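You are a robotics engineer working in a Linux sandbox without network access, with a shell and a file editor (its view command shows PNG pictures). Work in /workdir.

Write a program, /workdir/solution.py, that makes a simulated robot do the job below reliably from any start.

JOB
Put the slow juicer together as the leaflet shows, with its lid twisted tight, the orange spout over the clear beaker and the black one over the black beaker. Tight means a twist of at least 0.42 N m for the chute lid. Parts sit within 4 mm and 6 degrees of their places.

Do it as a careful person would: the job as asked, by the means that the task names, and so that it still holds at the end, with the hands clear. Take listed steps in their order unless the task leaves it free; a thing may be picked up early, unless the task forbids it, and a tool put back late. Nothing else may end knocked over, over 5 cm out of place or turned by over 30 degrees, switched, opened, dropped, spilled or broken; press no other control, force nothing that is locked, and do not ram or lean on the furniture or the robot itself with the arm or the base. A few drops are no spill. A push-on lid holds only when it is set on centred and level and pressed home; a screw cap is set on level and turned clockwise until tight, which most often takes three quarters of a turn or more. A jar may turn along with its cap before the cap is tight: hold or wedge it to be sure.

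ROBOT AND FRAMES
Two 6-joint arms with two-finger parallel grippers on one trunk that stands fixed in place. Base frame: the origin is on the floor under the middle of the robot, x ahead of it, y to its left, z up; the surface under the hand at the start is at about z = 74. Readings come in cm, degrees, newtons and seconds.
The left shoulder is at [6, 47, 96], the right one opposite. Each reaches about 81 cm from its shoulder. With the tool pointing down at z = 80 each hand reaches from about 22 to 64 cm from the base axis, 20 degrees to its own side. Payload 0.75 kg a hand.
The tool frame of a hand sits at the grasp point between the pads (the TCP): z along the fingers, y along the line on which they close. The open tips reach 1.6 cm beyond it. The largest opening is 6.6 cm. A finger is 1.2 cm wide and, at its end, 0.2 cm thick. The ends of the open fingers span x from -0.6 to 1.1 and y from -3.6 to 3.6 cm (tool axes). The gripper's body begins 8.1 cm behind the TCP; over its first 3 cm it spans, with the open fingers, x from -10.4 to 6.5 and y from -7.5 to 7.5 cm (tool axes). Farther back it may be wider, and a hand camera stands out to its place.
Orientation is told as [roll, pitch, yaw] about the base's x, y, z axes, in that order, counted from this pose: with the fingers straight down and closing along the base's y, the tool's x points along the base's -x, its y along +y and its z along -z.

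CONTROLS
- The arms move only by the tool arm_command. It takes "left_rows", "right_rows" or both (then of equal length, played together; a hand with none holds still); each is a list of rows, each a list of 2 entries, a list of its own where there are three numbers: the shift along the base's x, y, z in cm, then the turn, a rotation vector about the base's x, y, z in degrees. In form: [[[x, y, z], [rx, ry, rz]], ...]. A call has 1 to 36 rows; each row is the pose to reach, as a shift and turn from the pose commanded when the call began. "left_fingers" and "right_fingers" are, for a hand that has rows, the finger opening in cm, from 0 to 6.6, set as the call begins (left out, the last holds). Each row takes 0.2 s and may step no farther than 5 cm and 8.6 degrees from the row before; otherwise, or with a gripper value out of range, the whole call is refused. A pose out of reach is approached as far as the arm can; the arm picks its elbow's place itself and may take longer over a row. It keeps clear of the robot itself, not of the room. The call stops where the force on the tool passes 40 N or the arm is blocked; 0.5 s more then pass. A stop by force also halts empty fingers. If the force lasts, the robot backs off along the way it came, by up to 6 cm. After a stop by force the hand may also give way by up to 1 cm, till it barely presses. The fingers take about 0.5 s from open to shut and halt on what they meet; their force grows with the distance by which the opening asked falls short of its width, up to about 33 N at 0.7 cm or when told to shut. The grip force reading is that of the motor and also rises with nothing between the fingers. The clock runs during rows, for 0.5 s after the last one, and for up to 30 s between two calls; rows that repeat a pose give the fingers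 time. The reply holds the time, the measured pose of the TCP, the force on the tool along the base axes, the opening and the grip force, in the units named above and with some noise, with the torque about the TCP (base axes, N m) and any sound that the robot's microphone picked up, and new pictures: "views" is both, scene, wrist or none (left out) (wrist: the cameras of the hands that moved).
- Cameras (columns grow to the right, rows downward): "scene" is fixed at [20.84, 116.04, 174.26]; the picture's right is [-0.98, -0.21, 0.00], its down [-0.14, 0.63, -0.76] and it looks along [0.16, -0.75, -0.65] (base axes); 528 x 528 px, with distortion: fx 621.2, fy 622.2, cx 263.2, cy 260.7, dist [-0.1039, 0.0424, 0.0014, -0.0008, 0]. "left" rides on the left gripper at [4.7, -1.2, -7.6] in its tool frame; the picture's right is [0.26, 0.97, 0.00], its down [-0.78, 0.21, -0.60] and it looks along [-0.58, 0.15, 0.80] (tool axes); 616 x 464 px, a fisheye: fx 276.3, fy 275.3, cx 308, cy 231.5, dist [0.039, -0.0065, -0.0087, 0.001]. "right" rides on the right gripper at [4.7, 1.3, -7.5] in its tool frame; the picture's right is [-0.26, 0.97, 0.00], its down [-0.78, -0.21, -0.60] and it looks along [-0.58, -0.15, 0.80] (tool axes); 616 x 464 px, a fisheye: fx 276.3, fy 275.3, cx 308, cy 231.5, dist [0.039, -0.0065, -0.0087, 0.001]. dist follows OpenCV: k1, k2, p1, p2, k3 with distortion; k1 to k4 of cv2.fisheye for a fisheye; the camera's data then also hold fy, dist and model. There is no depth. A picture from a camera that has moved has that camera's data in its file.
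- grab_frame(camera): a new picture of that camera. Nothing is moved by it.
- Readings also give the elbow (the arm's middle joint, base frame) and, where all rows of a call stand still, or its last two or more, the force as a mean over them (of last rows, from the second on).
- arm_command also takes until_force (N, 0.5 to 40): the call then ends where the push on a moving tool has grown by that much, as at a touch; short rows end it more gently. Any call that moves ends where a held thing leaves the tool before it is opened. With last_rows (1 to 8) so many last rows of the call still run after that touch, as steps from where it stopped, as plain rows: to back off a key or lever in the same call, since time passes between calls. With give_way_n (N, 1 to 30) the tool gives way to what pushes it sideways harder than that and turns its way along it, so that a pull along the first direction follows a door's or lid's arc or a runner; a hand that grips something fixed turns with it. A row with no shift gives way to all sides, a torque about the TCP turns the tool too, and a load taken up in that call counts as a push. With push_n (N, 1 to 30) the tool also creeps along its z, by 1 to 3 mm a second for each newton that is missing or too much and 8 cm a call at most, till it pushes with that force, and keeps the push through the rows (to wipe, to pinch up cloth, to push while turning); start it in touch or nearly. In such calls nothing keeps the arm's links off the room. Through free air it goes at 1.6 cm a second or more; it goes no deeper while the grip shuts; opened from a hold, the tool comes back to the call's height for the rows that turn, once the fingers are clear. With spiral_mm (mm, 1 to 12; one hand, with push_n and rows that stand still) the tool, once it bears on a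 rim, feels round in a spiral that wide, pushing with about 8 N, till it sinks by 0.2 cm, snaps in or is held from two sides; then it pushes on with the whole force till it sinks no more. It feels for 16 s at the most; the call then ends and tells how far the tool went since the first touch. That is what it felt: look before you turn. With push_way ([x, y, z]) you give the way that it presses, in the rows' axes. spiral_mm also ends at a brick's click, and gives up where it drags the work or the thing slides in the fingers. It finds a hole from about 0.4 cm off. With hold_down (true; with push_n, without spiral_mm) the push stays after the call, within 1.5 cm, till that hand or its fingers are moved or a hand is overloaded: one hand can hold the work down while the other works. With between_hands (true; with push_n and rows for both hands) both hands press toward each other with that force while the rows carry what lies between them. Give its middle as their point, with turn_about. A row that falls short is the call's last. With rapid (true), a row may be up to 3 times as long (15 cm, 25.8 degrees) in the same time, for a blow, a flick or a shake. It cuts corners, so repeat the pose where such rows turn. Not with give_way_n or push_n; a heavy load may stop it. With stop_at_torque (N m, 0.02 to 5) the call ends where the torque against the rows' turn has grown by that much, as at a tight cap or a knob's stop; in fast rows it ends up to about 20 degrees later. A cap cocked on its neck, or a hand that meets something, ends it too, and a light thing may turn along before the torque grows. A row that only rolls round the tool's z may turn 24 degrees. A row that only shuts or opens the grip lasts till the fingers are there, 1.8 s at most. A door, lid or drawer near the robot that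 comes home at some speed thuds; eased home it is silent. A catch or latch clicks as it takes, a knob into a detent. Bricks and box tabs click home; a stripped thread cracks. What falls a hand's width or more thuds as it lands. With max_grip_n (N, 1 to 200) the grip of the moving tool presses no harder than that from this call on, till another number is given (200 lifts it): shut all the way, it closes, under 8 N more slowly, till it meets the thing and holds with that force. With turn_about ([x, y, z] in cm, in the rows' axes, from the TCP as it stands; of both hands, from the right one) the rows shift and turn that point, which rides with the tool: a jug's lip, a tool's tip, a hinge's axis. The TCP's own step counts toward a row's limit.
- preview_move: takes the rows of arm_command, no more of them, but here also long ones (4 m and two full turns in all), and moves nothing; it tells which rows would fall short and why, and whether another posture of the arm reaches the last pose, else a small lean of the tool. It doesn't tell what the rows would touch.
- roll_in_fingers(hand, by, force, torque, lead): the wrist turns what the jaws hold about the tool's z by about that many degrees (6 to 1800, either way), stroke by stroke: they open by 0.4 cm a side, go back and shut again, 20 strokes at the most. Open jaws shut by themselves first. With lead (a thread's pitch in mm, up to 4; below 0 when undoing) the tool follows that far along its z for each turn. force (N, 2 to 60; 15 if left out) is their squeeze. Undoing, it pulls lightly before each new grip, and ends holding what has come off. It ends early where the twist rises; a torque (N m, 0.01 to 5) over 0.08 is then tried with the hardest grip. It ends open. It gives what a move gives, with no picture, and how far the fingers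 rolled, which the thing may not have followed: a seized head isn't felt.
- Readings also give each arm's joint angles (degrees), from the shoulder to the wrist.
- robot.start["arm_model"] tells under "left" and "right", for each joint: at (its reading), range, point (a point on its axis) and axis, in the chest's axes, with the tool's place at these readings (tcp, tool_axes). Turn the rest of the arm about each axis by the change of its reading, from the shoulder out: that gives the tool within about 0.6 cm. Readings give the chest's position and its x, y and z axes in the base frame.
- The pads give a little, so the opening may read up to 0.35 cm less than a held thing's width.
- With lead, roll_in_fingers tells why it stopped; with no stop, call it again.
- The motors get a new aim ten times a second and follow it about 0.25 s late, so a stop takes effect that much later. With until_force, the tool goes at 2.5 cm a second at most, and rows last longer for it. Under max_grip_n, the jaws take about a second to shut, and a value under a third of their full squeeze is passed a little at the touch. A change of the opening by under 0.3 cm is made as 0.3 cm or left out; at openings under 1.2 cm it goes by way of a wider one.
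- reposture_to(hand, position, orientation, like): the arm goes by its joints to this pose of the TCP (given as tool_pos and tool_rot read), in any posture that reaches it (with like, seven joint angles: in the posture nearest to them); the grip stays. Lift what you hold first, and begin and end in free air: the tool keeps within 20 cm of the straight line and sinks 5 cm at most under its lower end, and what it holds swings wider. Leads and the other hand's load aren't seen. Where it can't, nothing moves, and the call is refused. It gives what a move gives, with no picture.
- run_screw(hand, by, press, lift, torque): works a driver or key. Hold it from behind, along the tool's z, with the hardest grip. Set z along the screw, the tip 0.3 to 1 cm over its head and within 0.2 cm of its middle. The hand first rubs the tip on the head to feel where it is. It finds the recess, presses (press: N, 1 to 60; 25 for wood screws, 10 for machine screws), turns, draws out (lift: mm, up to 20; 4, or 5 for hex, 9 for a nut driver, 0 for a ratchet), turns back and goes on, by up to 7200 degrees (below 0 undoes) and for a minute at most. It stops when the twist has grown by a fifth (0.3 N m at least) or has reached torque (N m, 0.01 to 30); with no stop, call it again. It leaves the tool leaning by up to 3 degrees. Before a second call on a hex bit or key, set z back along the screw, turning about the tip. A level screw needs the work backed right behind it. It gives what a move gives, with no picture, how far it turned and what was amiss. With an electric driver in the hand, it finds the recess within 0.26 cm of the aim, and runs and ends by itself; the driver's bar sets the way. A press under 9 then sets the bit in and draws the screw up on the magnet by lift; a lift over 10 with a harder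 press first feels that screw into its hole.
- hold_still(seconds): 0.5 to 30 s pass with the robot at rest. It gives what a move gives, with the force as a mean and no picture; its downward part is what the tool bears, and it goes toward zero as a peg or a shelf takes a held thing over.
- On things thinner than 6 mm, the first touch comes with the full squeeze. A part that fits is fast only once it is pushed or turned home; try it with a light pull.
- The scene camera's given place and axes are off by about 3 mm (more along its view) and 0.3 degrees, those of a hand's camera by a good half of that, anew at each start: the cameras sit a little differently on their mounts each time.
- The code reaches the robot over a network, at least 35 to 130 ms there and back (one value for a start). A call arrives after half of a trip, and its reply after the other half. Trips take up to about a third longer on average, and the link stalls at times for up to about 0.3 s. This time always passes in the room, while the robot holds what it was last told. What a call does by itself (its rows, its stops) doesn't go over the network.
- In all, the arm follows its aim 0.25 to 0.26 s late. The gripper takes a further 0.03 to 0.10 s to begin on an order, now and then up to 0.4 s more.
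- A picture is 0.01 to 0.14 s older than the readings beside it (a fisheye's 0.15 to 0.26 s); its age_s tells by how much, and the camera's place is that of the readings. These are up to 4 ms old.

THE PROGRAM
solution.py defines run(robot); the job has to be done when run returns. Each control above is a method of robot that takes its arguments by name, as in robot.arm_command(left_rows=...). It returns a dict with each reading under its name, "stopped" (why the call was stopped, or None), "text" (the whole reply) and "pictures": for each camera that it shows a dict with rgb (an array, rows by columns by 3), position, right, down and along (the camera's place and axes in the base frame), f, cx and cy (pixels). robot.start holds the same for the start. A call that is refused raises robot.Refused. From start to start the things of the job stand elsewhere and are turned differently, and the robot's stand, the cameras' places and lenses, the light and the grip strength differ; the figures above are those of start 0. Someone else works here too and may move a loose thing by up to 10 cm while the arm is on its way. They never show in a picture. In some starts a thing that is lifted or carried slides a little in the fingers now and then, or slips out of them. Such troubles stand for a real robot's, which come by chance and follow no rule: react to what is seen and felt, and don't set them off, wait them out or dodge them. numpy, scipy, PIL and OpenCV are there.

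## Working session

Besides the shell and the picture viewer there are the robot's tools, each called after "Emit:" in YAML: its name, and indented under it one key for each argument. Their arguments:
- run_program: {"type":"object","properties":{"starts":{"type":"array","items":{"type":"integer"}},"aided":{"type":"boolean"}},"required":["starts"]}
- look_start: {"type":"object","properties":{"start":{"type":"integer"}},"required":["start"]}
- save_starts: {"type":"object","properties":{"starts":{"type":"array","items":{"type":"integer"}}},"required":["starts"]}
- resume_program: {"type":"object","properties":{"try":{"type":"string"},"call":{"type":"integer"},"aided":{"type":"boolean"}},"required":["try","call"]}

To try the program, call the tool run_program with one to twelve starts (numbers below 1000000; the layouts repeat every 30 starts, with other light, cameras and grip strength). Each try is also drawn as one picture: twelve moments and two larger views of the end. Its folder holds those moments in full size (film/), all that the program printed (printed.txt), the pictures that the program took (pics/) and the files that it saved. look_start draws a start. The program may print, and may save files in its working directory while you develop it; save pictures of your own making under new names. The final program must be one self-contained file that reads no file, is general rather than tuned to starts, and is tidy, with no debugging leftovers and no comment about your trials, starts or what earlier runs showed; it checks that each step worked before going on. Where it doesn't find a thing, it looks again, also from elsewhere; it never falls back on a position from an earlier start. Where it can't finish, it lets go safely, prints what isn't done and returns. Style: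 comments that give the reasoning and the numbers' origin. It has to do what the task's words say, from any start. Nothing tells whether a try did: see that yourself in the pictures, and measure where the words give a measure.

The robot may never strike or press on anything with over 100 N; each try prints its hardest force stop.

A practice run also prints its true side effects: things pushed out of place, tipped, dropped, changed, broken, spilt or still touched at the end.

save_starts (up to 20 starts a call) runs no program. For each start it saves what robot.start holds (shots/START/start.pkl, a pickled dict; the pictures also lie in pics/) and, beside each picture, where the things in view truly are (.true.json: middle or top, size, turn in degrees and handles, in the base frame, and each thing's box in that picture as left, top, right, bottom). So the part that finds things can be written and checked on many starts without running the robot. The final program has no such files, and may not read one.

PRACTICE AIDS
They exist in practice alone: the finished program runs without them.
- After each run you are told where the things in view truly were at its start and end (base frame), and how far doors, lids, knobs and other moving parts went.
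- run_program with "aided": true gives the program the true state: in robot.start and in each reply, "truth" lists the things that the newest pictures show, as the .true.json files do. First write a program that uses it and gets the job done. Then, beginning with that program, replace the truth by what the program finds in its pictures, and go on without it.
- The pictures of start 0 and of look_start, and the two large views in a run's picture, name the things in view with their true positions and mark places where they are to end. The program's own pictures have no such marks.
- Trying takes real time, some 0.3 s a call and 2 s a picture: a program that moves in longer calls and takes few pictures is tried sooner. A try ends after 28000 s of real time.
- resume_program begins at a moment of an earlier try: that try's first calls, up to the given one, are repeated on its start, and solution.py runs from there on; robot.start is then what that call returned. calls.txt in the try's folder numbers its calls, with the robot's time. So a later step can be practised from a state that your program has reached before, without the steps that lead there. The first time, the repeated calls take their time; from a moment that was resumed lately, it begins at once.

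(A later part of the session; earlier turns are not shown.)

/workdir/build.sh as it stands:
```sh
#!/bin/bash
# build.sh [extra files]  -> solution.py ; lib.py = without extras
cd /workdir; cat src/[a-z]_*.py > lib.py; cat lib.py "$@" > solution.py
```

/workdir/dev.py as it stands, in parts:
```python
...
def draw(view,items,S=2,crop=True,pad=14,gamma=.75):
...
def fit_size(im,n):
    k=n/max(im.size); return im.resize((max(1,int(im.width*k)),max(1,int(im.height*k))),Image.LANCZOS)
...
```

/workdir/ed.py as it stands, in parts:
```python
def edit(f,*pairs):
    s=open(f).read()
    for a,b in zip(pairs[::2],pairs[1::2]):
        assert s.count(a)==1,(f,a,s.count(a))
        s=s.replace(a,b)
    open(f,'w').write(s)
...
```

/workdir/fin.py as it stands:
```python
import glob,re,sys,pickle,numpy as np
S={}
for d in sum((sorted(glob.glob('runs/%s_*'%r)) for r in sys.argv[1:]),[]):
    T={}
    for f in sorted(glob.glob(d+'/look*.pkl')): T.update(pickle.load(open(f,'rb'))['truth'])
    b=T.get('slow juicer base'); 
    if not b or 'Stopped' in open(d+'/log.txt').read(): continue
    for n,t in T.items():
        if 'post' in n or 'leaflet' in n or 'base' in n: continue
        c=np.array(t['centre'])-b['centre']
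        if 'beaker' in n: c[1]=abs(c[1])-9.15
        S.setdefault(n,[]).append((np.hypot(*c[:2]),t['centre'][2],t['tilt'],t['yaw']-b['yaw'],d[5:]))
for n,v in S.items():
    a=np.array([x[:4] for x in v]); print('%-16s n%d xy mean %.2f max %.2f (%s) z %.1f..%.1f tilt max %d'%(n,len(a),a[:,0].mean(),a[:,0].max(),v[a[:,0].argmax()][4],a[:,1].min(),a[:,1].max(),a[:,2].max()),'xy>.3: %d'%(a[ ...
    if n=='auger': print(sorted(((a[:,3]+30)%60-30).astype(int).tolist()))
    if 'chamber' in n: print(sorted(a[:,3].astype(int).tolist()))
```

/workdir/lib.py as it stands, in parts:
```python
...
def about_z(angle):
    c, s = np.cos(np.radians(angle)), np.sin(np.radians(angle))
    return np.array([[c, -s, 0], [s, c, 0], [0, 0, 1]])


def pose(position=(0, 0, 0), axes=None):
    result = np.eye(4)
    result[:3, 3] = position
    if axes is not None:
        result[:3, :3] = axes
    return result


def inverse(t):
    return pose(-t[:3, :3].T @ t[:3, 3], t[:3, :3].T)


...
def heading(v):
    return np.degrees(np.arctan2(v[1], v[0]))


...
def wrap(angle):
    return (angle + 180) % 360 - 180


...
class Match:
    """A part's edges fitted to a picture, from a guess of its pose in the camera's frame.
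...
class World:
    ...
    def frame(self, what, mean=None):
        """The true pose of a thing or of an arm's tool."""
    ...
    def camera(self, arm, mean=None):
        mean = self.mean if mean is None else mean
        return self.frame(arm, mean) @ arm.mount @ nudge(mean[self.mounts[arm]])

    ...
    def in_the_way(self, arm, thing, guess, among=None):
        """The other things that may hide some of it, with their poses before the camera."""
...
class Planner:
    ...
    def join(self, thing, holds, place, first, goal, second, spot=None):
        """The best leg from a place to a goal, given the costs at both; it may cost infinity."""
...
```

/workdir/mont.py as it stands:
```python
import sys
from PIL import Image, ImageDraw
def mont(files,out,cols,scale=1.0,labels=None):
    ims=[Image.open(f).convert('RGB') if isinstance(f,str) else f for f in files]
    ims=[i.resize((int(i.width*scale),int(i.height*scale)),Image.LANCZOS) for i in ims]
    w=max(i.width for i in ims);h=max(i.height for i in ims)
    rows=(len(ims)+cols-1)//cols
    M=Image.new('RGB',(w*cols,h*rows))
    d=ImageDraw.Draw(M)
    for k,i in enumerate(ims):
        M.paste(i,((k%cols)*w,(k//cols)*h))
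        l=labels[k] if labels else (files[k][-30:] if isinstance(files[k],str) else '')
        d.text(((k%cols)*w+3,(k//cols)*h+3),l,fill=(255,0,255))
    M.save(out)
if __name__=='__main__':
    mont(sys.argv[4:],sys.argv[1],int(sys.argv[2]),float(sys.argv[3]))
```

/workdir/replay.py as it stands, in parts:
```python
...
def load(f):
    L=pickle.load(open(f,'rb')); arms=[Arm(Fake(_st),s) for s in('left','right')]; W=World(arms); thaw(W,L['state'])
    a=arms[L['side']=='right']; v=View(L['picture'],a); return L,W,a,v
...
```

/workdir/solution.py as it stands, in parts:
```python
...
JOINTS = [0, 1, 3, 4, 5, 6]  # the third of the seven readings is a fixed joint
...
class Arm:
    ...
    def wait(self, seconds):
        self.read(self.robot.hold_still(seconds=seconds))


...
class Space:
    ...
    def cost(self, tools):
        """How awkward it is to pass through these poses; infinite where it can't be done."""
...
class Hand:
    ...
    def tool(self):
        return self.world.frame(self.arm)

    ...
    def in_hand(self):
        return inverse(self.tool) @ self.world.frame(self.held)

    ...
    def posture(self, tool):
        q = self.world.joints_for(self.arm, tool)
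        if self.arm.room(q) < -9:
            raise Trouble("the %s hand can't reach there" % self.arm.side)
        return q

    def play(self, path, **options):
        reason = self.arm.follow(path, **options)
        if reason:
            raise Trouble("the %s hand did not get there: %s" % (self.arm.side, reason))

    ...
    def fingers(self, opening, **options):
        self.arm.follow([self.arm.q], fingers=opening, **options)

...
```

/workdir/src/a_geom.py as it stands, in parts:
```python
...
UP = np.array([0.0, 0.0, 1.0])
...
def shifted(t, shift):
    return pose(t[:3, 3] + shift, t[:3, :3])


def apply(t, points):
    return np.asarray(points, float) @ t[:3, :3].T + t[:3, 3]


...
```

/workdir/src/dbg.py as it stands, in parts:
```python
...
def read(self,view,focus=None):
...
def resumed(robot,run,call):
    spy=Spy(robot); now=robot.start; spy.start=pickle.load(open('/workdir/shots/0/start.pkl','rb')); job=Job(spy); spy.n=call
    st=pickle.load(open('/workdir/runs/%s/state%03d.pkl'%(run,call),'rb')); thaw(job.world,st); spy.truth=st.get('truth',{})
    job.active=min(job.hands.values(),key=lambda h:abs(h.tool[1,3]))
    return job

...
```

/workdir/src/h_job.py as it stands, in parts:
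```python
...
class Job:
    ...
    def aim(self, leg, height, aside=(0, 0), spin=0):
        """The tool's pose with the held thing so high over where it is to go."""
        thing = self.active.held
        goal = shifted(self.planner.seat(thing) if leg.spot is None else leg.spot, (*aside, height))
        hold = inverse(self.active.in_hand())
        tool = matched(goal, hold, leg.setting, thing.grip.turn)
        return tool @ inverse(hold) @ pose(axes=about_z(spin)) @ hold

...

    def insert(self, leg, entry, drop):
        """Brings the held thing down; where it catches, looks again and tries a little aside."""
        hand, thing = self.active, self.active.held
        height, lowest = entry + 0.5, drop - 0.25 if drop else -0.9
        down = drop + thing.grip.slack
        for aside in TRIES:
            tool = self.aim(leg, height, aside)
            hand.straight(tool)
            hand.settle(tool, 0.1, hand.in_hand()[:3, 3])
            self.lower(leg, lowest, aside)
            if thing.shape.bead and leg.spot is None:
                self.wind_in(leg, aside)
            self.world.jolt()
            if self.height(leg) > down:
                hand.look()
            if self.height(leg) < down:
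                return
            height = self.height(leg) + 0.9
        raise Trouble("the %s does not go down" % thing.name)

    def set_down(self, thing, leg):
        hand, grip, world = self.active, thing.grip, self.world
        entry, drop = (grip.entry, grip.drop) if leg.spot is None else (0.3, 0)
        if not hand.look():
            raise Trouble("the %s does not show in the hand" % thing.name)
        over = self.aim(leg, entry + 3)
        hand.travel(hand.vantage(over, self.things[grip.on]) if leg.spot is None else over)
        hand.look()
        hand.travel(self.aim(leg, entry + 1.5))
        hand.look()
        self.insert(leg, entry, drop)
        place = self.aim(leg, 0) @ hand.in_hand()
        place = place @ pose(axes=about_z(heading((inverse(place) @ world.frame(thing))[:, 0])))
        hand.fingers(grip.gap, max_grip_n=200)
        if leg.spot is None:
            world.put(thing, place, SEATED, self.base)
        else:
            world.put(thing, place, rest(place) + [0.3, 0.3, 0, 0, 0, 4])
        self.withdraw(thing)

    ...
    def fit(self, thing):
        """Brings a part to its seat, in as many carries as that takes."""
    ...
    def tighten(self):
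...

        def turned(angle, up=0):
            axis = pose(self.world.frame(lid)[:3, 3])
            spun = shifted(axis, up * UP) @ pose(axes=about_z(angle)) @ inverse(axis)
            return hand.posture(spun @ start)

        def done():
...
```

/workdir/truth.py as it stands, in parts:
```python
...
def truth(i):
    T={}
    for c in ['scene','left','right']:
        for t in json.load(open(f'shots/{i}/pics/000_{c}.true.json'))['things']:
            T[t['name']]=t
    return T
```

```bash
cd /workdir && cat dev.py aug.py refit.py; for s in 68 74 75 69; do echo "## $s"; awk '/== .* auger/,/== .* lid/' runs/023_start$s/log.txt | cut -c1-210; done
```

```text
import pickle,glob,time,sys,numpy as np,cv2
from PIL import Image
from lib import *
from mont import mont
np.set_printoptions(precision=2,suppress=True,linewidth=200,floatmode='fixed')
TN={'juice beaker':'juice beaker','pulp beaker':'pulp beaker','seal':'shaft seal','chamber':'juicing chamber','cage':'wiper cage','strainer':'strainer cone','auger':'auger','funnel':'feed funnel','pusher':'food pusher','lid':'chute lid','base':'slow juicer base'}
class Fake:
    def __init__(s,st): s.start=st
def truth_of(st,log):
    T={t['name']:t for t in st.get('truth',[])}
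    for e in log:
        for t in e['rep'].get('truth',[]): T.setdefault(t['name'],t)
    return {n:pose(np.r_[T[m]['centre'][:2],74],about_z(T[m]['yaw'])) for n,m in TN.items() if m in T}
def draw(view,items,S=2,crop=True,pad=14,gamma=.75):
    im=cv2.resize(view.rgb,None,fx=S,fy=S,interpolation=cv2.INTER_CUBIC).clip(0,255); im=(255*(im/255.)**gamma).astype(np.uint8); U=[]
    for m in items:
        px,n,_=m.sample()
        if len(px)==0: continue
        off=view.offsets(px,n,2); U.append(px)
        for u,o in zip(px,off): cv2.circle(im,(int((u[0]+.5)*S*16-8),int((u[1]+.5)*S*16-8)),14,(0,255,255) if abs(o)<1.5 else (255,0,255),-1,cv2.LINE_AA,4)
    if crop and U:
        U=np.vstack(U); lo=np.maximum(U.min(0)-pad,0).astype(int)*S; hi=(U.max(0)+pad).astype(int)*S; im=im[lo[1]:hi[1],lo[0]:hi[0]]
    return Image.fromarray(im[::-1,::-1])
def fit_size(im,n):
    k=n/max(im.size); return im.resize((max(1,int(im.width*k)),max(1,int(im.height*k))),Image.LANCZOS)
PAL=np.array([(60,0,60),(0,160,0),(240,230,150),(0,0,0),(120,180,255),(255,0,0),(255,140,0)],np.uint8)
from refit import *
ZS=[0,2.6,3.4,4.2,5.0,5.7]
def make(z0,z1,off,rho,rk,zk,H,b0,b1,b2,b3,b4,b5,o1,o2):
    prof=list(zip([b0,b1,b2,b3,b4,b5],ZS))+[(rk,zk)]
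    rise=[np.degrees(np.arctan2(a[0]-b[0],b[1]-a[1])) for a,b in zip(prof,prof[1:])]
    zs=np.r_[z0,ZS[1:5],z1] if z1>ZS[4] else np.r_[z0,ZS[1:4],z1]
    rs=np.interp(zs,ZS,[b0,b1,b2,b3,b4,b5])+off+np.interp(zs,[0,2.6,5.2],[o1,0,o2])
    fl=helix(3,zs,rs)
    ends=[np.c_[circle(rho,0,12)[:,[0,2,1]]+p,circle(1,0,12,90,450)[:,[0,2,1]],np.zeros((12,6))] for p in fl[[0,-1],:3]]
    return Shape([[(0,0)]+prof+[(rk,H),(0,H)]],[ring(b0,0,faces=(-90,0)),ring(rk,zk),ring(rk,H),*ends]+[ring(*prof[i+1],faces=(rise[i],rise[i+1])) for i in range(5)],
      [(rk,zk,rk,H)]+[(*a,*b) for a,b in zip(prof,prof[1:])],SHAPES['auger'].mark,bead=(fl,rho))
P=dict(z0=.36,z1=5.2,off=.1,rho=.3,rk=.75,zk=6.15,H=7.7,b0=2.3,b1=2.36,b2=2.3,b3=2.1,b4=1.75,b5=1.35,o1=0,o2=0)
if __name__=='__main__':
    V=gather('auger',['012'],22)
    for v in V:  # better first guesses
        m=Match(v['v'],make(**P),v['g'],np.diag([.6,.6,.6,1.5,1.5,1])**2,v['oth']); v['g']=m.pose
    p=refit(make,P,V,fixed=('H',),reaches=(6,5,4,4,3,3,2,2,2),spread=(.25,.25,.25,1.5,1.5,1)); sheet(V,8,330)
    print([(round(100*v['m'].share),round(100*v['m'].sharp)) for v in V]); print(p)
from replay import *
import lib
def gather(name,runs,far=40,step=1):
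    """views of a thing with its first pose guess"""
    out=[]
    for r in runs:
        for f in sorted(glob.glob('runs/%s*/look*.pkl'%r))[::step]:
            L=pickle.load(open(f,'rb'))
            if TN[name] not in L['truth'] or L['state']['things'][name][1] is None: continue
            t=L['truth'][TN[name]]
            if t['tilt']>3: continue
            if np.linalg.norm(np.array(L['picture']['position'])-t['centre'])>far: continue
            L,W,a,v=load(f); th=W.things[name]
            if th.holder in W.arms and th.holder is not a: continue
            fits=W.read(v); T=W.frame(th); T=T@pose(axes=about_z(t['yaw']-heading(T[:,0])))
            g=inverse(W.camera(a))@T; oth=W.in_the_way(a,th,g); m=Match(v,th.shape,g,np.diag([.3,.3,.3,2,2,1])**2,oth)
            if m.shown>.45 and m.count>30: out.append(dict(f=f,v=v,g=g,oth=oth,held=th.holder is a,d=np.linalg.norm(g[:3,3])))
    return out
def points(m):
    place=m.guess@nudge(m.step); P,T,_=m.view.in_sight(m.shape,place,m.others)
    return P,T,inverse(place)[:3,3]
def refit(make,p,views,fixed=(),reaches=(5,4,3,3,2,2,2),prior=.15,spread=(.25,.25,.25,1.5,1.5,2)):
    keys=[k for k in p if k not in fixed]; p=dict(p); p0=dict(p)
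    for reach in reaches:
        S=make(**p); Ss=[make(**{**p,k:p[k]+.02}) for k in keys]; A=np.eye(len(keys))/prior**2; b=np.array([p0[k]-p[k] for k in keys])/prior**2; sh=[]
        for V in views:
            m=Match(V['v'],S,V['g'],np.diag(spread)**2,V['oth']); V['m']=m
            if m.count<20: continue
            sh.append((m.share,m.sharp)); px,n,mv=m.sample(); P,T,eye=points(m); off=m.view.offsets(px,n,reach); ok=np.isfinite(off)
            J=[]
            for S2 in Ss:
                Q,U=S2.outline(eye); d=Q[None]-P[:,None]; al=(d*U[None]).sum(2); pe=d-al[...,None]*U[None]; k=((pe**2).sum(2)+.01*al**2+.02*(1-(T@U.T)**2)).argmin(1)
                dp=pe[np.arange(len(P)),k]; dp[np.linalg.norm(dp,axis=1)>.07]=0
                J.append(((m.view.project(apply(m.pose,P+dp))-px)*n).sum(1)/.02)
            J=np.array(J).T[ok]; R=np.einsum('ni,nij->nj',n,mv)[ok]; e=off[ok]; w=1/(1+(2.5*e/reach)**2)/1.5**2
            H=(R.T*w)@R+m.prior; B=(J.T*w)@R; Hi=np.linalg.inv(H)
            A+=(J.T*w)@J-B@Hi@B.T; b+=(J.T*w)@e-B@Hi@((R.T*w)@e-m.prior@m.step)
        x=np.linalg.solve(A,b)
        for k,d in zip(keys,x): p[k]+=float(np.clip(d,-.15,.15))
        print(np.mean(sh,0),' '.join('%s=%.2f'%(k,p[k]) for k in keys))
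    print('sd',' '.join('%s=%.2f'%(k,s) for k,s in zip(keys,np.sqrt(np.diag(np.linalg.inv(A))))))
    return p
def sheet(views,n=8,size=330,S=4):
    vs=sorted(views,key=lambda V:V['d'])[:n]
    mont([fit_size(draw(V['v'],[V['m']],S=S,pad=8),size) for V in vs],'v/a.png',4,1,labels=['%s %.0f %.0f/%.0f'%(V['f'][-7:-4],V['d'],100*V['m'].share,100*V['m'].sharp) for V in vs])
## 68
== [238] auger: left tilt 20 az -68>-40 cost 0.9 
  [242] t342 look l:base89/84 juic83/78 auge86/83 | rel [-13.24 -18.09   3.85] lean 0.0 err [-0.04  0.01 -0.00] truelean 0 yaw -80.1/-125.0
  [245] t346 look l:juic83/78 auge86/83 | rel [-13.20 -18.07   3.84] lean 0.0 err [ 0.00  0.03 -0.01] truelean 0 yaw -87.7/-125.0
  [250] t352 look l:juic83/80 auge84/85 | rel [-13.09 -17.87   6.67] lean 0.5 err [ 0.01  0.03 -0.18] truelean 0 yaw -98.3/-125.0 w1.48
  [253] t359 look l:base79/80 cham85/83 auge85/80 | rel [-1.37  2.69 23.81] lean 0.5 err [ 0.03 -0.01 -0.14] truelean 1 yaw -93.4/-117.0 w1.48
  [256] t362 look l:cham82/82 stra73/80 seal94/86 auge85/79 | rel [ 0.04  0.24 22.46] lean 0.8 err [ 0.04  0.04 -0.09] truelean 1 yaw -91.4/-113.0 w1.48
   [267] down (0, 0) 6.9(-1,-0,-3|-0) 5.9(1,0,1|0) 5.5(0,1,-0|2) 5.1(0,0,-1|0) 4.2(1,-1,2|-0) 3.8(0,-0,1|-0) 3.5(0,0,-2|0) 2.9(1,-0,-1|0) 2.6(-0,-0,-4|2) 2.6(-2,2,-10|8) F [ 1.60 -0.70  8.50]
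    [268] press 4 az -49.9 z 95.02 F [-5.20  6.90 -1.70] T [-0.15 -0.17 -0.07] w1.48
    [269] press 4 az -45.9 z 94.59 F [-1.30  0.70  1.30] T [ 0.10  0.12 -0.09] w1.48
    [270] press 4 az -42.4 z 93.95 F [ 8.60 -6.80 -1.90] T [-0.14 -0.10 -0.05] w1.48
    [271] press 4 az -38.3 z 93.09 F [-6.70  7.10 -1.60] T [ 0.08  0.12 -0.08] w1.48
   [271] wind 2.6 > 0.2
  [276] t382 look l:base79/79 cham84/87 cage94/99 stra82/91 juic80/84 auge71/73 | rel [ 0.07  0.03 14.31] lean 0.2 err [ 0.07  0.03 -0.04] truelean 0 yaw -73.8/-89.0
   SEATED auger off [-0.04  0.07  0.02] lean 0.2 yaw 16.3 | true [48.0, 8.0, 88.3] tilt 0 yaw -89.0
== [276] lid: left tilt 30 az 149>-39 cost 1.5 
## 74
== [258] auger: right tilt 30 az 27>50 cost 0.7 
  [261] t330 look r:auge85/82 | rel [ 15.66 -18.94   3.82] lean 0.3 err [ 0.46  0.26 -0.03] truelean 0 yaw -20.2/-46.0
  [264] t333 look r:auge85/80 | rel [ 15.51 -18.82   3.81] lean 0.4 err [ 0.31  0.38 -0.04] truelean 0 yaw -28.0/-46.0
  [269] t339 look r:auge89/84 | rel [ 15.33 -18.77   6.74] lean 0.1 err [ 0.33  0.33 -0.01] truelean 0 yaw -29.4/-46.0 w1.46
  [272] t345 look r:base99/95 cham88/84 pulp67/66 juic75/75 auge78/78 | rel [-6.27 -3.36 23.90] lean 0.7 err [ 0.03 -0.06 -0.05] truelean 1 yaw -29.6/-46.0 w1.46
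  [275] t348 look r:cham90/93 stra85/85 juic72/62 auge82/82 | rel [-0.11  0.06 22.39] lean 0.9 err [ 0.09 -0.04 -0.06] truelean 0 yaw -29.1/-46.0 w1.46
   [288] down (0, 0) 6.9(-0,-0,-2|2) 6.2(-1,0,-1|-0) 5.8(0,-0,-2|1) 5.2(0,-1,-2|1) 4.3(0,0,1|1) 4.0(0,-0,-1|0) 3.6(1,-1,-2|0) 3.2(1,-1,-4|1) 2.5(-1,0,-2|4) 2.2(-1,-1,-5|6) 2.0(-2,-1,-9|7) F [7.30 6.70 6.80]
    [289] press 4 az 28.0 z 92.92 F [-6.70 -7.30 -0.30] T [ 0.23 -0.23 -0.04] w1.48
    [290] press 4 az 32.1 z 92.16 F [ 8.30 11.70  2.90] T [-0.05 -0.02 -0.07] w1.46
   [290] wind 2.0 > 0.0
  [295] t366 look r:base84/80 cham89/90 stra80/85 pulp68/65 juic74/66 auge78/75 | rel [ 0.10 -0.01 14.33] lean 0.4 err [ 0.10 -0.01 -0.02] truelean 0 yaw -21.6/-40.0
   SEATED auger off [0.01 0.09 0.04] lean 0.4 yaw 67.7 | true [48.0, -2.0, 88.3] tilt 0 yaw -40.0
== [295] lid: left tilt 30 az -110>-49 cost 1.1 
## 75
== [234] auger: left tilt 20 az -140>-49 cost 1.2 
  [238] t314 look l:base96/98 juic81/77 auge93/88 | rel [-18.18  -1.42   3.88] lean 0.1 err [-0.18  0.08  0.03] truelean 0 yaw -103.0/-155.0
  [241] t318 look l:auge89/87 | rel [-18.19  -1.44   3.88] lean 0.1 err [-0.19  0.06  0.03] truelean 0 yaw -102.5/-155.0
  [248] t325 look l:auge88/83 | rel [-18.15  -1.03   6.46] lean 0.8 err [-0.05  0.27  0.11] truelean 1 yaw -127.0/-155.0 w1.47
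  [251] t332 look l:base86/80 cham90/87 juic72/78 auge91/89 | rel [-2.26  2.03 23.80] lean 1.2 err [-0.06  0.03 -0.05] truelean 1 yaw -35.0/-58.0 w1.47
  [254] t336 look l:cham89/83 stra74/80 juic73/76 seal89/89 auge91/86 | rel [-0.02 -0.02 22.62] lean 0.8 err [-0.02  0.08  0.07] truelean 1 yaw -32.4/-53.0 w1.47
   [269] down (0, 0) 6.8(0,0,-1|1) 5.9(0,0,2|-0) 5.9(0,0,-3|1) 5.2(0,-0,-2|0) 4.6(-1,0,-2|1) 3.9(1,0,0|-0) 3.6(1,0,-3|0) 2.8(0,-0,0|3) 2.7(-1,1,-5|5) 2.7(-3,3,-10|11) F [-4.60  6.60 11.00]
    [270] press 4 az -27.2 z 95.61 F [-3.00  5.70  3.60] T [-0.19 -0.12 -0.08] w1.47
    [271] press 4 az -22.8 z 94.88 F [-2.00  4.70  0.10] T [-0.24 -0.15 -0.09] w1.48
    [272] press 4 az -19.0 z 94.45 F [ 2.90 -1.50  3.00] T [-0.10 -0.02 -0.09] w1.47
    [273] press 4 az -14.6 z 93.44 F [-4.70  7.30 -2.00] T [-0.18 -0.13 -0.10] w1.47
   [273] wind 2.7 > 0.5
  [278] t358 look l:base77/87 cham88/87 stra79/82 juic80/76 auge86/79 | rel [ 0.04  0.03 14.30] lean 0.5 err [ 0.04  0.03 -0.05] truelean 0 yaw -14.7/-34.0
   SEATED auger off [-0.04  0.04  0.01] lean 0.4 yaw 75.4 | true [43.0, 8.0, 88.3] tilt 0 yaw -34.0
== [278] lid: left tilt 30 az -110>-49 cost 1.5 
## 69
== [246] auger: right tilt 20 az 113>60 cost 1.5 
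  [249] t316 look r:base95/90 auge91/85 | rel [-12.56 -44.13   3.84] lean 0.3 err [-0.16  0.17 -0.01] truelean 0 yaw 86.4/55.0
  [252] t320 look r:auge88/90 | rel [-12.56 -44.17   3.84] lean 0.3 err [-0.16  0.13 -0.01] truelean 0 yaw 86.6/55.0
  [257] t326 look r:auge87/87 | rel [-12.77 -44.06   6.87] lean 0.5 err [-0.17  0.04  0.02] truelean 0 yaw 81.4/56.0 w1.49
  [260] t333 look r:base73/72 cham89/87 auge87/83 | rel [-1.17 -2.75 23.94] lean 0.4 err [-0.07 -0.05 -0.11] truelean 1 yaw -13.4/4.0 w1.49
  [263] t337 look r:cham91/90 stra69/69 pulp62/80 auge87/77 | rel [ 0.00 -0.26 22.46] lean 0.5 err [-0.10 -0.06 -0.09] truelean 0 yaw -30.0/-13.0 w1.49
   [274] down (0, 0) 7.2(-0,-1,-5|2) 6.2(-0,-1,-1|2) 5.5(0,-1,1|2) 5.2(-1,0,-2|0) 4.5(0,1,0|1) 4.1(1,0,-1|1) 3.0(0,2,4|-1) 3.0(0,-1,-2|0) 2.7(0,0,-4|2) 2.6(-0,-0,-8|5) F [6.90 7.70 5.10]
    [275] press 4 az 43.6 z 95.33 F [-7.90 -8.80  3.80] T [ 0.02 -0.04 -0.27] w1.49
    [276] press 4 az 47.4 z 95.27 F [-7.50 -9.10  3.80] T [-0.03  0.02 -0.21] w1.49
    [277] press 4 az 51.0 z 95.23 F [-5.30 -7.40  4.30] T [-0.05 -0.05 -0.21] w1.47
    [278] press 4 az 54.9 z 95.16 F [-7.70 -9.00  4.50] T [ 0.00 -0.03 -0.26] w1.47
    [279] press 4 az 50.9 z 95.13 F [10.10 11.70  3.30] T [ 0.07 -0.01  0.04] w1.47
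    [280] press 4 az 47.5 z 94.98 F [ 5.80  6.20 -1.00] T [ 0.18 -0.12  0.06] w1.47
    [281] press 4 az 44.0 z 94.80 F [6.40 7.10 1.10] T [ 0.03 -0.06  0.07] w1.47
    [282] press 4 az 41.0 z 93.96 F [-2.60 -6.40 -0.20] T [0.03 0.01 0.09] w1.47
    [283] press 4 az 37.6 z 93.60 F [8.20 9.60 0.60] T [ 0.02 -0.01  0.08] w1.47
    [284] press 4 az 34.4 z 93.18 F [-4.90 -6.80  3.70] T [-0.12  0.17  0.08] w1.47
   [284] wind 2.6 > 0.3
  [289] t361 look r:base89/86 cham91/89 stra69/80 pulp72/77 juic76/66 auge76/72 | rel [ 0.08  0.08 14.35] lean 0.5 err [ 0.08  0.08 -0.40] truelean 0 yaw -33.8/-35.0
   SEATED auger off [-0.10  0.07  0.06] lean 0.4 yaw 56.1 | true [43.0, -2.0, 88.7] tilt 0 yaw -35.0
== [289] lid: left tilt 30 az -150>-59 cost 1.4 
```

```bash
cd /workdir && export OMP_NUM_THREADS=1 OPENBLAS_NUM_THREADS=1 && ./build.sh src/dbg.py && cat > ay.py <<'E'
from replay import *
out=[];lab=[]
for a in sys.argv[2:]:
    s,n=a.split(':'); f='runs/%s_start%s/look%03d.pkl'%(sys.argv[1],s,int(n))
    L,W,arm,v=load(f); th=W.things['auger']; fits=W.read(v,th); t=L['truth']['auger']
    T=W.frame(th); est=heading(T[:,0]); row=[]; ms={}
    for d in range(-60,61,10):
        g=inverse(W.camera(arm))@T@pose(axes=about_z(t['yaw']+d-est))
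        m=Match(v,th.shape,g,np.diag([.2,.2,.2,1.5,1.5,.3])**2,W.in_the_way(arm,th,g)); row.append('%2.0f'%(100*m.close)); ms[d]=m
    print(a,'est-true %4.0f'%wrap(est-t['yaw']),' '.join(row))
    for d in (0,30):
        out.append(fit_size(draw(v,[ms[d]],S=4,pad=10),380)); lab.append('%s d%d %.0f'%(a,d,100*ms[d].close))
mont(out,'v/a.png',4,1,labels=lab)
E
rm -f v/a.png; python ay.py 023 68:245 68:253 74:269 75:248 75:254 69:260
```

```text
68:245 est-true   37 43 44 44 45 50 52 49 48 51 52 54 51 47
68:253 est-true   23 41 39 42 44 47 47 46 50 52 48 42 45 40
74:269 est-true   17 41 35 44 47 52 54 55 59 59 56 47 50 41
75:248 est-true   28 43 40 42 39 44 45 48 51 55 55 52 48 44
75:254 est-true   21 45 45 46 48 53 51 52 56 60 53 46 49 50
69:260 est-true  -17 46 44 42 51 59 54 50 52 53 51 48 46 45
```

View /workdir/v/a.png

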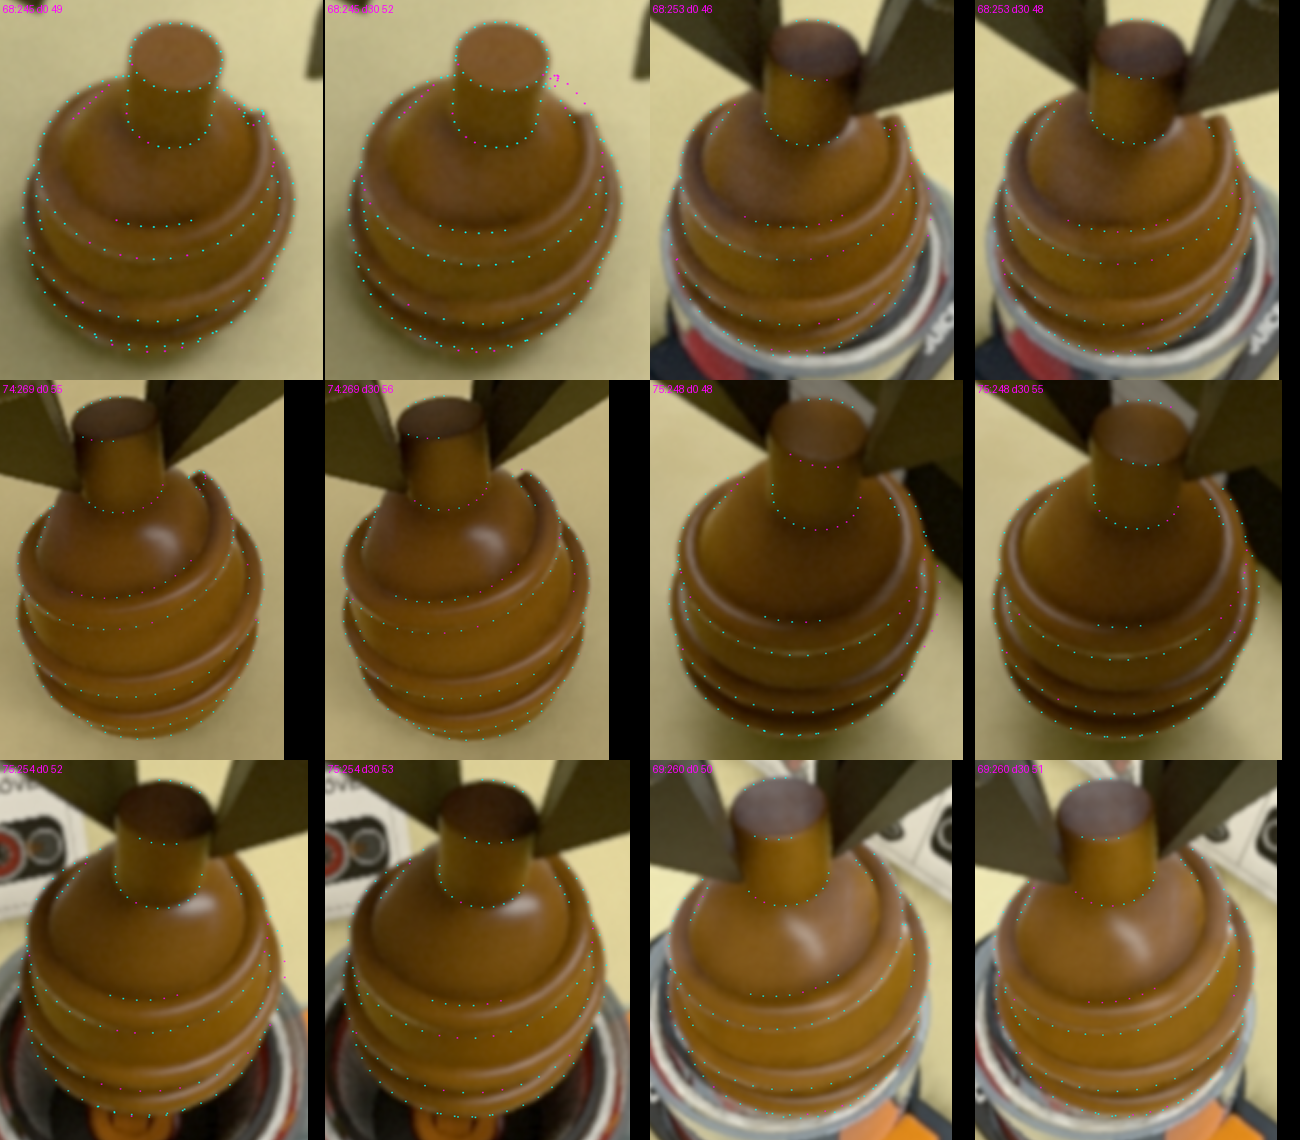

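```bash
cd /workdir && export OMP_NUM_THREADS=1 OPENBLAS_NUM_THREADS=1 && python fin.py 016 017 023; cat src/stand_hook.txt; cat build.sh ed.py; grep -n "== .*auger" runs/023_start*/log.txt
```

```text
juice beaker     n35 xy mean 0.08 max 0.18 (017_start66) z 78.5..78.5 tilt max 0 xy>.3: 0
pulp beaker      n35 xy mean 0.10 max 0.11 (016_start47) z 78.5..78.5 tilt max 0 xy>.3: 0
shaft seal       n35 xy mean 0.07 max 0.14 (016_start48) z 84.0..84.0 tilt max 0 xy>.3: 0
juicing chamber  n35 xy mean 0.13 max 0.32 (016_start50) z 87.2..87.6 tilt max 4 xy>.3: 1
[-3, -3, -3, -2, -2, -2, -2, -2, -2, -2, -2, -2, -2, -2, -2, -2, -2, -2, -2, -2, -2, -2, -2, -1, -1, -1, -1, -1, -1, -1, -1, -1, -1, 0, 4]
wiper cage       n35 xy mean 0.75 max 20.52 (016_start48) z 77.2..87.5 tilt max 4 xy>.3: 2
strainer cone    n35 xy mean 1.10 max 33.90 (016_start48) z 77.4..87.7 tilt max 4 xy>.3: 2
auger            n35 xy mean 1.16 max 24.84 (016_start48) z 77.8..88.3 tilt max 0 xy>.3: 2
[-27, -12, -11, -11, -9, -8, -8, -7, -6, -5, -4, -3, -2, -1, -1, -1, 0, 0, 0, 0, 1, 1, 1, 1, 1, 1, 2, 2, 2, 3, 3, 5, 5, 6, 12]
feed funnel      n35 xy mean 1.61 max 26.41 (016_start50) z 75.7..97.3 tilt max 0 xy>.3: 2
food pusher      n35 xy mean 1.36 max 24.57 (016_start50) z 77.9..96.4 tilt max 0 xy>.3: 5
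chute lid        n35 xy mean 2.60 max 45.24 (016_start48) z 77.3..93.5 tilt max 0 xy>.3: 2

class Done(Exception): pass
_nl=Planner.next_leg
def nl(self,thing):
    if thing.fell and thing.holder is None and lean(self.world.frame(thing))<30: raise Done()
    return _nl(self,thing)
Planner.next_leg=nl
_seat=Planner.seat
Planner.seat=lambda self,thing: self.world.frame(self.base)@GRIPS[thing.name].seat
def assemble(self):
    views=[self.look_out(arm,*l) for arm in self.hands for l in LOOKOUTS]; self.find(self.base); self.world.place_leaflet(views)
    for name in ('auger','pusher','juice beaker'):
        DROP.add(name)
        try: self.fit(self.things[name])
        except Done: t=self.active.arm.robot.truth[TN[name]]; print('UPRIGHT',name,t['centre'],t['tilt'])
        except Trouble as e: print('FAILED',name,e); self.recover()
Job.assemble=assemble
_find=Job.find; COUNT={}
def find(self,thing):
    COUNT[thing.name]=COUNT.get(thing.name,0)+1
    if COUNT[thing.name]>4: raise Trouble('give up')
    _find(self,thing)
Job.find=find
Job.on_seat=lambda s,t: False
#!/bin/bash
# build.sh [extra files]  -> solution.py ; lib.py = without extras
cd /workdir; cat src/[a-z]_*.py > lib.py; cat lib.py "$@" > solution.py
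def edit(f,*pairs):
    s=open(f).read()
    for a,b in zip(pairs[::2],pairs[1::2]):
        assert s.count(a)==1,(f,a,s.count(a))
        s=s.replace(a,b)
    open(f,'w').write(s)
def between(f,a,b,new):
    s=open(f).read(); i=s.index(a); j=s.index(b,i) if b else len(s)
    open(f,'w').write(s[:i]+new+s[j:])
runs/023_start48/log.txt:73:== [258] auger: right tilt 30 az 59>110 cost 0.9 [41.20  0.20]
runs/023_start48/log.txt:81:== [285] auger: left tilt 30 az 9>-29 cost 1.0 
runs/023_start60/log.txt:69:== [257] auger: right tilt 30 az -54>40 cost 1.4 
runs/023_start68/log.txt:64:== [238] auger: left tilt 20 az -68>-40 cost 0.9 
runs/023_start69/log.txt:68:== [246] auger: right tilt 20 az 113>60 cost 1.5 
runs/023_start70/log.txt:65:== [251] auger: left tilt 20 az -66>-50 cost 0.7 
runs/023_start71/log.txt:63:== [235] auger: left tilt 30 az -70>-50 cost 1.0 
runs/023_start72/log.txt:80:== [303] auger: right tilt 20 az -89>40 cost 1.5 
runs/023_start72/log.txt:109:== [389] auger: right tilt 45 az -177>0 cost 5.4 
runs/023_start73/log.txt:69:== [266] auger: left tilt 30 az -67>-39 cost 0.7 
runs/023_start74/log.txt:70:== [258] auger: right tilt 30 az 27>50 cost 0.7 
runs/023_start75/log.txt:63:== [234] auger: left tilt 20 az -140>-49 cost 1.2 
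runs/023_start76/log.txt:67:== [247] auger: left tilt 30 az 20>-30 cost 1.1 
runs/023_start77/log.txt:69:== [268] auger: right tilt 20 az 85>50 cost 1.2 
```

```bash
cd /workdir && python - <<'E'
from ed import *
edit('src/a_geom.py','''def apply(t, points):''','''def swung(t, about, angle):
    """A pose turned about the upright line through the origin of another."""
    return pose(about[:3, 3], about_z(angle)) @ shifted(t, -about[:3, 3])


def apply(t, points):''')
edit('src/h_job.py','''    def insert(self, leg, entry, drop):''','''    def centre(self, thing):
        """The socket leaves the auger 12 degrees of play either way, and its rounded flight
        shows its turn no better. So it is held lightly and turned till the fingers slip on
        it, then back by that much."""
        hand, place = self.active, self.world.frame(thing)
        start, space = hand.tool, self.planner.space(hand.arm, thing, thing.grip, True)
        way = min((1, -1), key=lambda way: space.cost([swung(start, place, way * 32)]))
        hand.fingers(0, max_grip_n=12)
        for angles in (range(4, 33, 4), (28, 24, 20)):
            hand.play([hand.posture(swung(start, place, way * angle)) for angle in angles])

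    def insert(self, leg, entry, drop):''',
'''        place = self.aim(leg, 0) @ hand.in_hand()
''','''        if thing.shape.bead and leg.spot is None:
            self.centre(thing)
        place = self.aim(leg, 0) @ hand.in_hand()
''',
'''        def turned(angle, up=0):
            axis = pose(self.world.frame(lid)[:3, 3])
            spun = shifted(axis, up * UP) @ pose(axes=about_z(angle)) @ inverse(axis)
            return hand.posture(spun @ start)
''','''        def turned(angle, up=0):
            return hand.posture(shifted(swung(start, self.world.frame(lid), angle), up * UP))
''')
E
cat > src/cen_hook.txt <<'E'

def tyaw(job):
    a=job.active.arm; a.wait(0.5); a.robot.grab_frame(camera=a.side); t=a.robot.now.get('auger'); b=a.robot.truth['slow juicer base']
    return 'hand %.1f aug %s z %s tilt %s base %s %s T%.2f F%s g%.1f'%(heading(job.active.tool[:,1]),t and (t['yaw']-b['yaw']+30)%60-30,t and t['centre'],t and t['tilt'],b['yaw'],b['centre'],a.torque[2],a.force,a.squeeze)
_centre=Job.centre
def centre(self,thing):
    hand=self.active; play=hand.play; print('   C0',tyaw(self))
    def spy(path,**kw): play(path,**kw); print('   C ',tyaw(self))
    hand.play=spy
    try: _centre(self,thing); _centre(self,thing)
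    finally: del hand.play
Job.centre=centre
import os
CASES={258:'023_start74',246:'023_start69',238:'023_start68',234:'023_start75',251:'023_start70',266:'023_start73'}
def run(robot):
    out=sys.stdout; sys.stdout=open('log.txt','w',buffering=1)
    q=np.array(robot.start['left_joint angles']+robot.start['right_joint angles'])[JOINTS+[7+j for j in JOINTS]]
    def off(n): st=pickle.load(open('/workdir/runs/%s/state%03d.pkl'%(CASES[n],n),'rb')); return abs(np.r_[st['q']['left'][0],st['q']['right'][0]]-q).max()
    n=min(CASES,key=off); print(n,off(n))
    try: job=resumed(robot,CASES[n],n); job.fit(job.things['auger'])
    except Exception: traceback.print_exc(file=sys.stdout)
    sys.stdout=out; print(''.join(l for l in open('log.txt') if l.startswith('   C') or 'SEATED' in l or 'Err' in l or 'Trying' in l))
E
./build.sh src/dbg.py src/cen_hook.txt; sed -n 255,260p runs/023_start74/calls.txt | cut -c1-150; grep -n "def resumed" -A6 solution.py | head -8
```

```text
255 322.1 s arm_command
256 323.5 s arm_command
257 324.5 s hold_still
258 324.5 s grab_frame
259 328.8 s arm_command
260 329.8 s hold_still
2050:def resumed(robot,run,call):
2051-    spy=Spy(robot); now=robot.start; spy.start=pickle.load(open('/workdir/shots/0/start.pkl','rb')); job=Job(spy); spy.n=call
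2052-    st=pickle.load(open('/workdir/runs/%s/state%03d.pkl'%(run,call),'rb')); thaw(job.world,st); spy.truth=st.get('truth',{})
2053-    job.active=min(job.hands.values(),key=lambda h:abs(h.tool[1,3]))
2054-    return job
2055-
2056-_lower=Job.lower
```

Emit:
resume_program:
  try: "023_start74"
  call: 258
  aided: true

```text
start 74: the program ran to its end; ended at 389 s after 57 calls; force stops 0; side effects: none; picture: runs/025_start74/film.png
truly, at the start (base frame, cm): juice beaker middle [40.5, -41.2, 77.3], turned 170.0 degrees; pulp beaker middle [30.6, 12.9, 77.3], turned -53.0 degrees; shaft seal middle [34.0, 32.8, 74.5], turned -24.0 degrees; juicing chamber middle [49.0, 21.8, 77.7], turned 166.0 degrees; wiper cage middle [38.5, -23.9, 77.2], turned -123.0 degrees; strainer cone middle [59.9, -35.6, 77.4], turned 46.0 degrees; auger middle [63.2, -21.2, 77.8], turned -46.0 degrees; feed funnel middle [32.7, 0.3, 75.7], turned 88.0 degrees; food pusher middle [43.4, -49.3, 77.9], turned 103.0 degrees; chute lid middle [48.1, 42.5, 77.3], turned 130.0 degrees; slow juicer base middle [48.0, -2.0, 80.7], turned -90.0 degrees
truly, at the end (base frame, cm): juice beaker middle [48.1, -11.1, 78.5], turned -20.0 degrees; pulp beaker middle [48.1, 7.1, 78.5], turned 6.0 degrees; shaft seal middle [48.0, -1.9, 84.0], turned -104.0 degrees; juicing chamber middle [47.9, -1.9, 87.2], turned -91.0 degrees; wiper cage middle [47.9, -1.8, 87.1], turned -21.0 degrees; strainer cone middle [47.9, -1.9, 87.3], turned 126.0 degrees; auger middle [48.0, -2.0, 88.3], turned -20.0 degrees; feed funnel middle [32.7, 0.3, 75.7], turned 88.0 degrees; food pusher middle [43.4, -49.3, 77.9], turned 103.0 degrees; chute lid middle [48.1, 42.5, 77.3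], turned 130.0 degrees; slow juicer base middle [48.0, -2.0, 80.7], turned -90.0 degrees
   C0 hand 149.0 aug 15.0 z [48.0, -2.0, 88.3] tilt 0 base -90.0 [48.0, -2.0, 80.7] T-0.07 F[-3.70 -4.80 12.20] g31.1
   C  hand 117.2 aug -17.0 z [48.0, -2.0, 88.4] tilt 0 base -90.0 [48.0, -2.0, 80.7] T0.18 F[ -8.30 -10.80   0.00] g13.4
   C  hand 128.8 aug -5.0 z [48.0, -2.0, 88.4] tilt 0 base -90.0 [48.0, -2.0, 80.7] T-0.04 F[ 9.40 10.80 -0.70] g14.0
   C  hand 160.6 aug 19.0 z [48.0, -2.0, 88.3] tilt 0 base -90.0 [48.0, -2.0, 80.7] T-0.22 F[-10.20  -7.80  -0.30] g13.4
   C  hand 149.0 aug 10.0 z [48.0, -2.0, 88.4] tilt 0 base -90.0 [48.0, -2.0, 80.7] T0.14 F[11.30  9.60 -0.90] g13.3
   SEATED auger off [ 0.17 -0.12  0.28] lean 1.7 yaw 168.8 | true [48.0, -2.0, 88.3] tilt 0 yaw -20.0
```

Emit:
resume_program:
  try: "023_start68"
  call: 238
  aided: true

```text
start 68: the program ran to its end; ended at 405 s after 54 calls; force stops 0; side effects: none; picture: runs/026_start68/film.png
truly, at the start (base frame, cm): juice beaker middle [53.3, -34.8, 77.3], turned -23.0 degrees; pulp beaker middle [51.2, 57.5, 77.3], turned -105.0 degrees; shaft seal middle [35.0, 46.8, 74.5], turned -69.0 degrees; juicing chamber middle [57.7, 35.5, 77.7], turned -139.0 degrees; wiper cage middle [62.8, -12.6, 77.2], turned -157.0 degrees; strainer cone middle [47.3, -19.7, 77.4], turned 21.0 degrees; auger middle [34.8, -10.1, 77.8], turned -125.0 degrees; feed funnel middle [33.2, 20.3, 75.7], turned 89.0 degrees; food pusher middle [29.1, -33.5, 77.9], turned -126.0 degrees; chute lid middle [34.8, 57.7, 77.3], turned 85.0 degrees; slow juicer base middle [48.0, 8.0, 80.7], turned -90.0 degrees
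truly, at the end (base frame, cm): juice beaker middle [48.0, -1.1, 78.5], turned -43.0 degrees; pulp beaker middle [48.1, 17.1, 78.5], turned 55.0 degrees; juicing chamber middle [48.0, 8.0, 87.2], turned -91.0 degrees; wiper cage middle [48.1, 7.9, 87.1], turned 174.0 degrees; strainer cone middle [48.0, 7.9, 87.3], turned -51.0 degrees; auger middle [48.0, 8.0, 88.3], turned -95.0 degrees; feed funnel middle [33.2, 20.3, 75.7], turned 89.0 degrees; food pusher middle [29.1, -33.5, 77.9], turned -126.0 degrees; chute lid middle [34.8, 57.7, 77.3], turned 85.0 degrees; slow juicer base middle [48.0, 8.0, 80.7], turned -90.0 degrees; juicer leaflet middle [79.7, 34.6, 87.3], turned -87.0 degrees
   C0 hand 45.1 aug -6.0 z [47.9, 8.0, 88.7] tilt 1 base -90.0 [48.0, 8.0, 80.7] T-0.11 F[ 8.20 -6.60 -0.70] g33.4
   C  hand 77.3 aug 18.0 z [48.0, 8.0, 88.4] tilt 0 base -90.0 [48.0, 8.0, 80.7] T-0.14 F[-6.80  8.30 -2.20] g13.2
   C  hand 65.6 aug 7.0 z [48.0, 8.0, 88.5] tilt 1 base -90.0 [48.0, 8.0, 80.7] T0.08 F[  7.90 -10.60  -2.20] g13.4
   C  hand 33.7 aug -17.0 z [48.0, 8.0, 88.5] tilt 0 base -90.0 [48.0, 8.0, 80.7] T0.14 F[-9.00  6.80 -2.00] g12.6
   C  hand 45.4 aug -5.0 z [48.0, 8.0, 88.5] tilt 0 base -90.0 [48.0, 8.0, 80.7] T-0.08 F[ 8.60 -7.70 -1.30] g12.7
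   SEATED auger off [-0.05 -0.01  0.00] lean 0.1 yaw 7.1 | true [48.0, 8.0, 88.3] tilt 0 yaw -95.0
```

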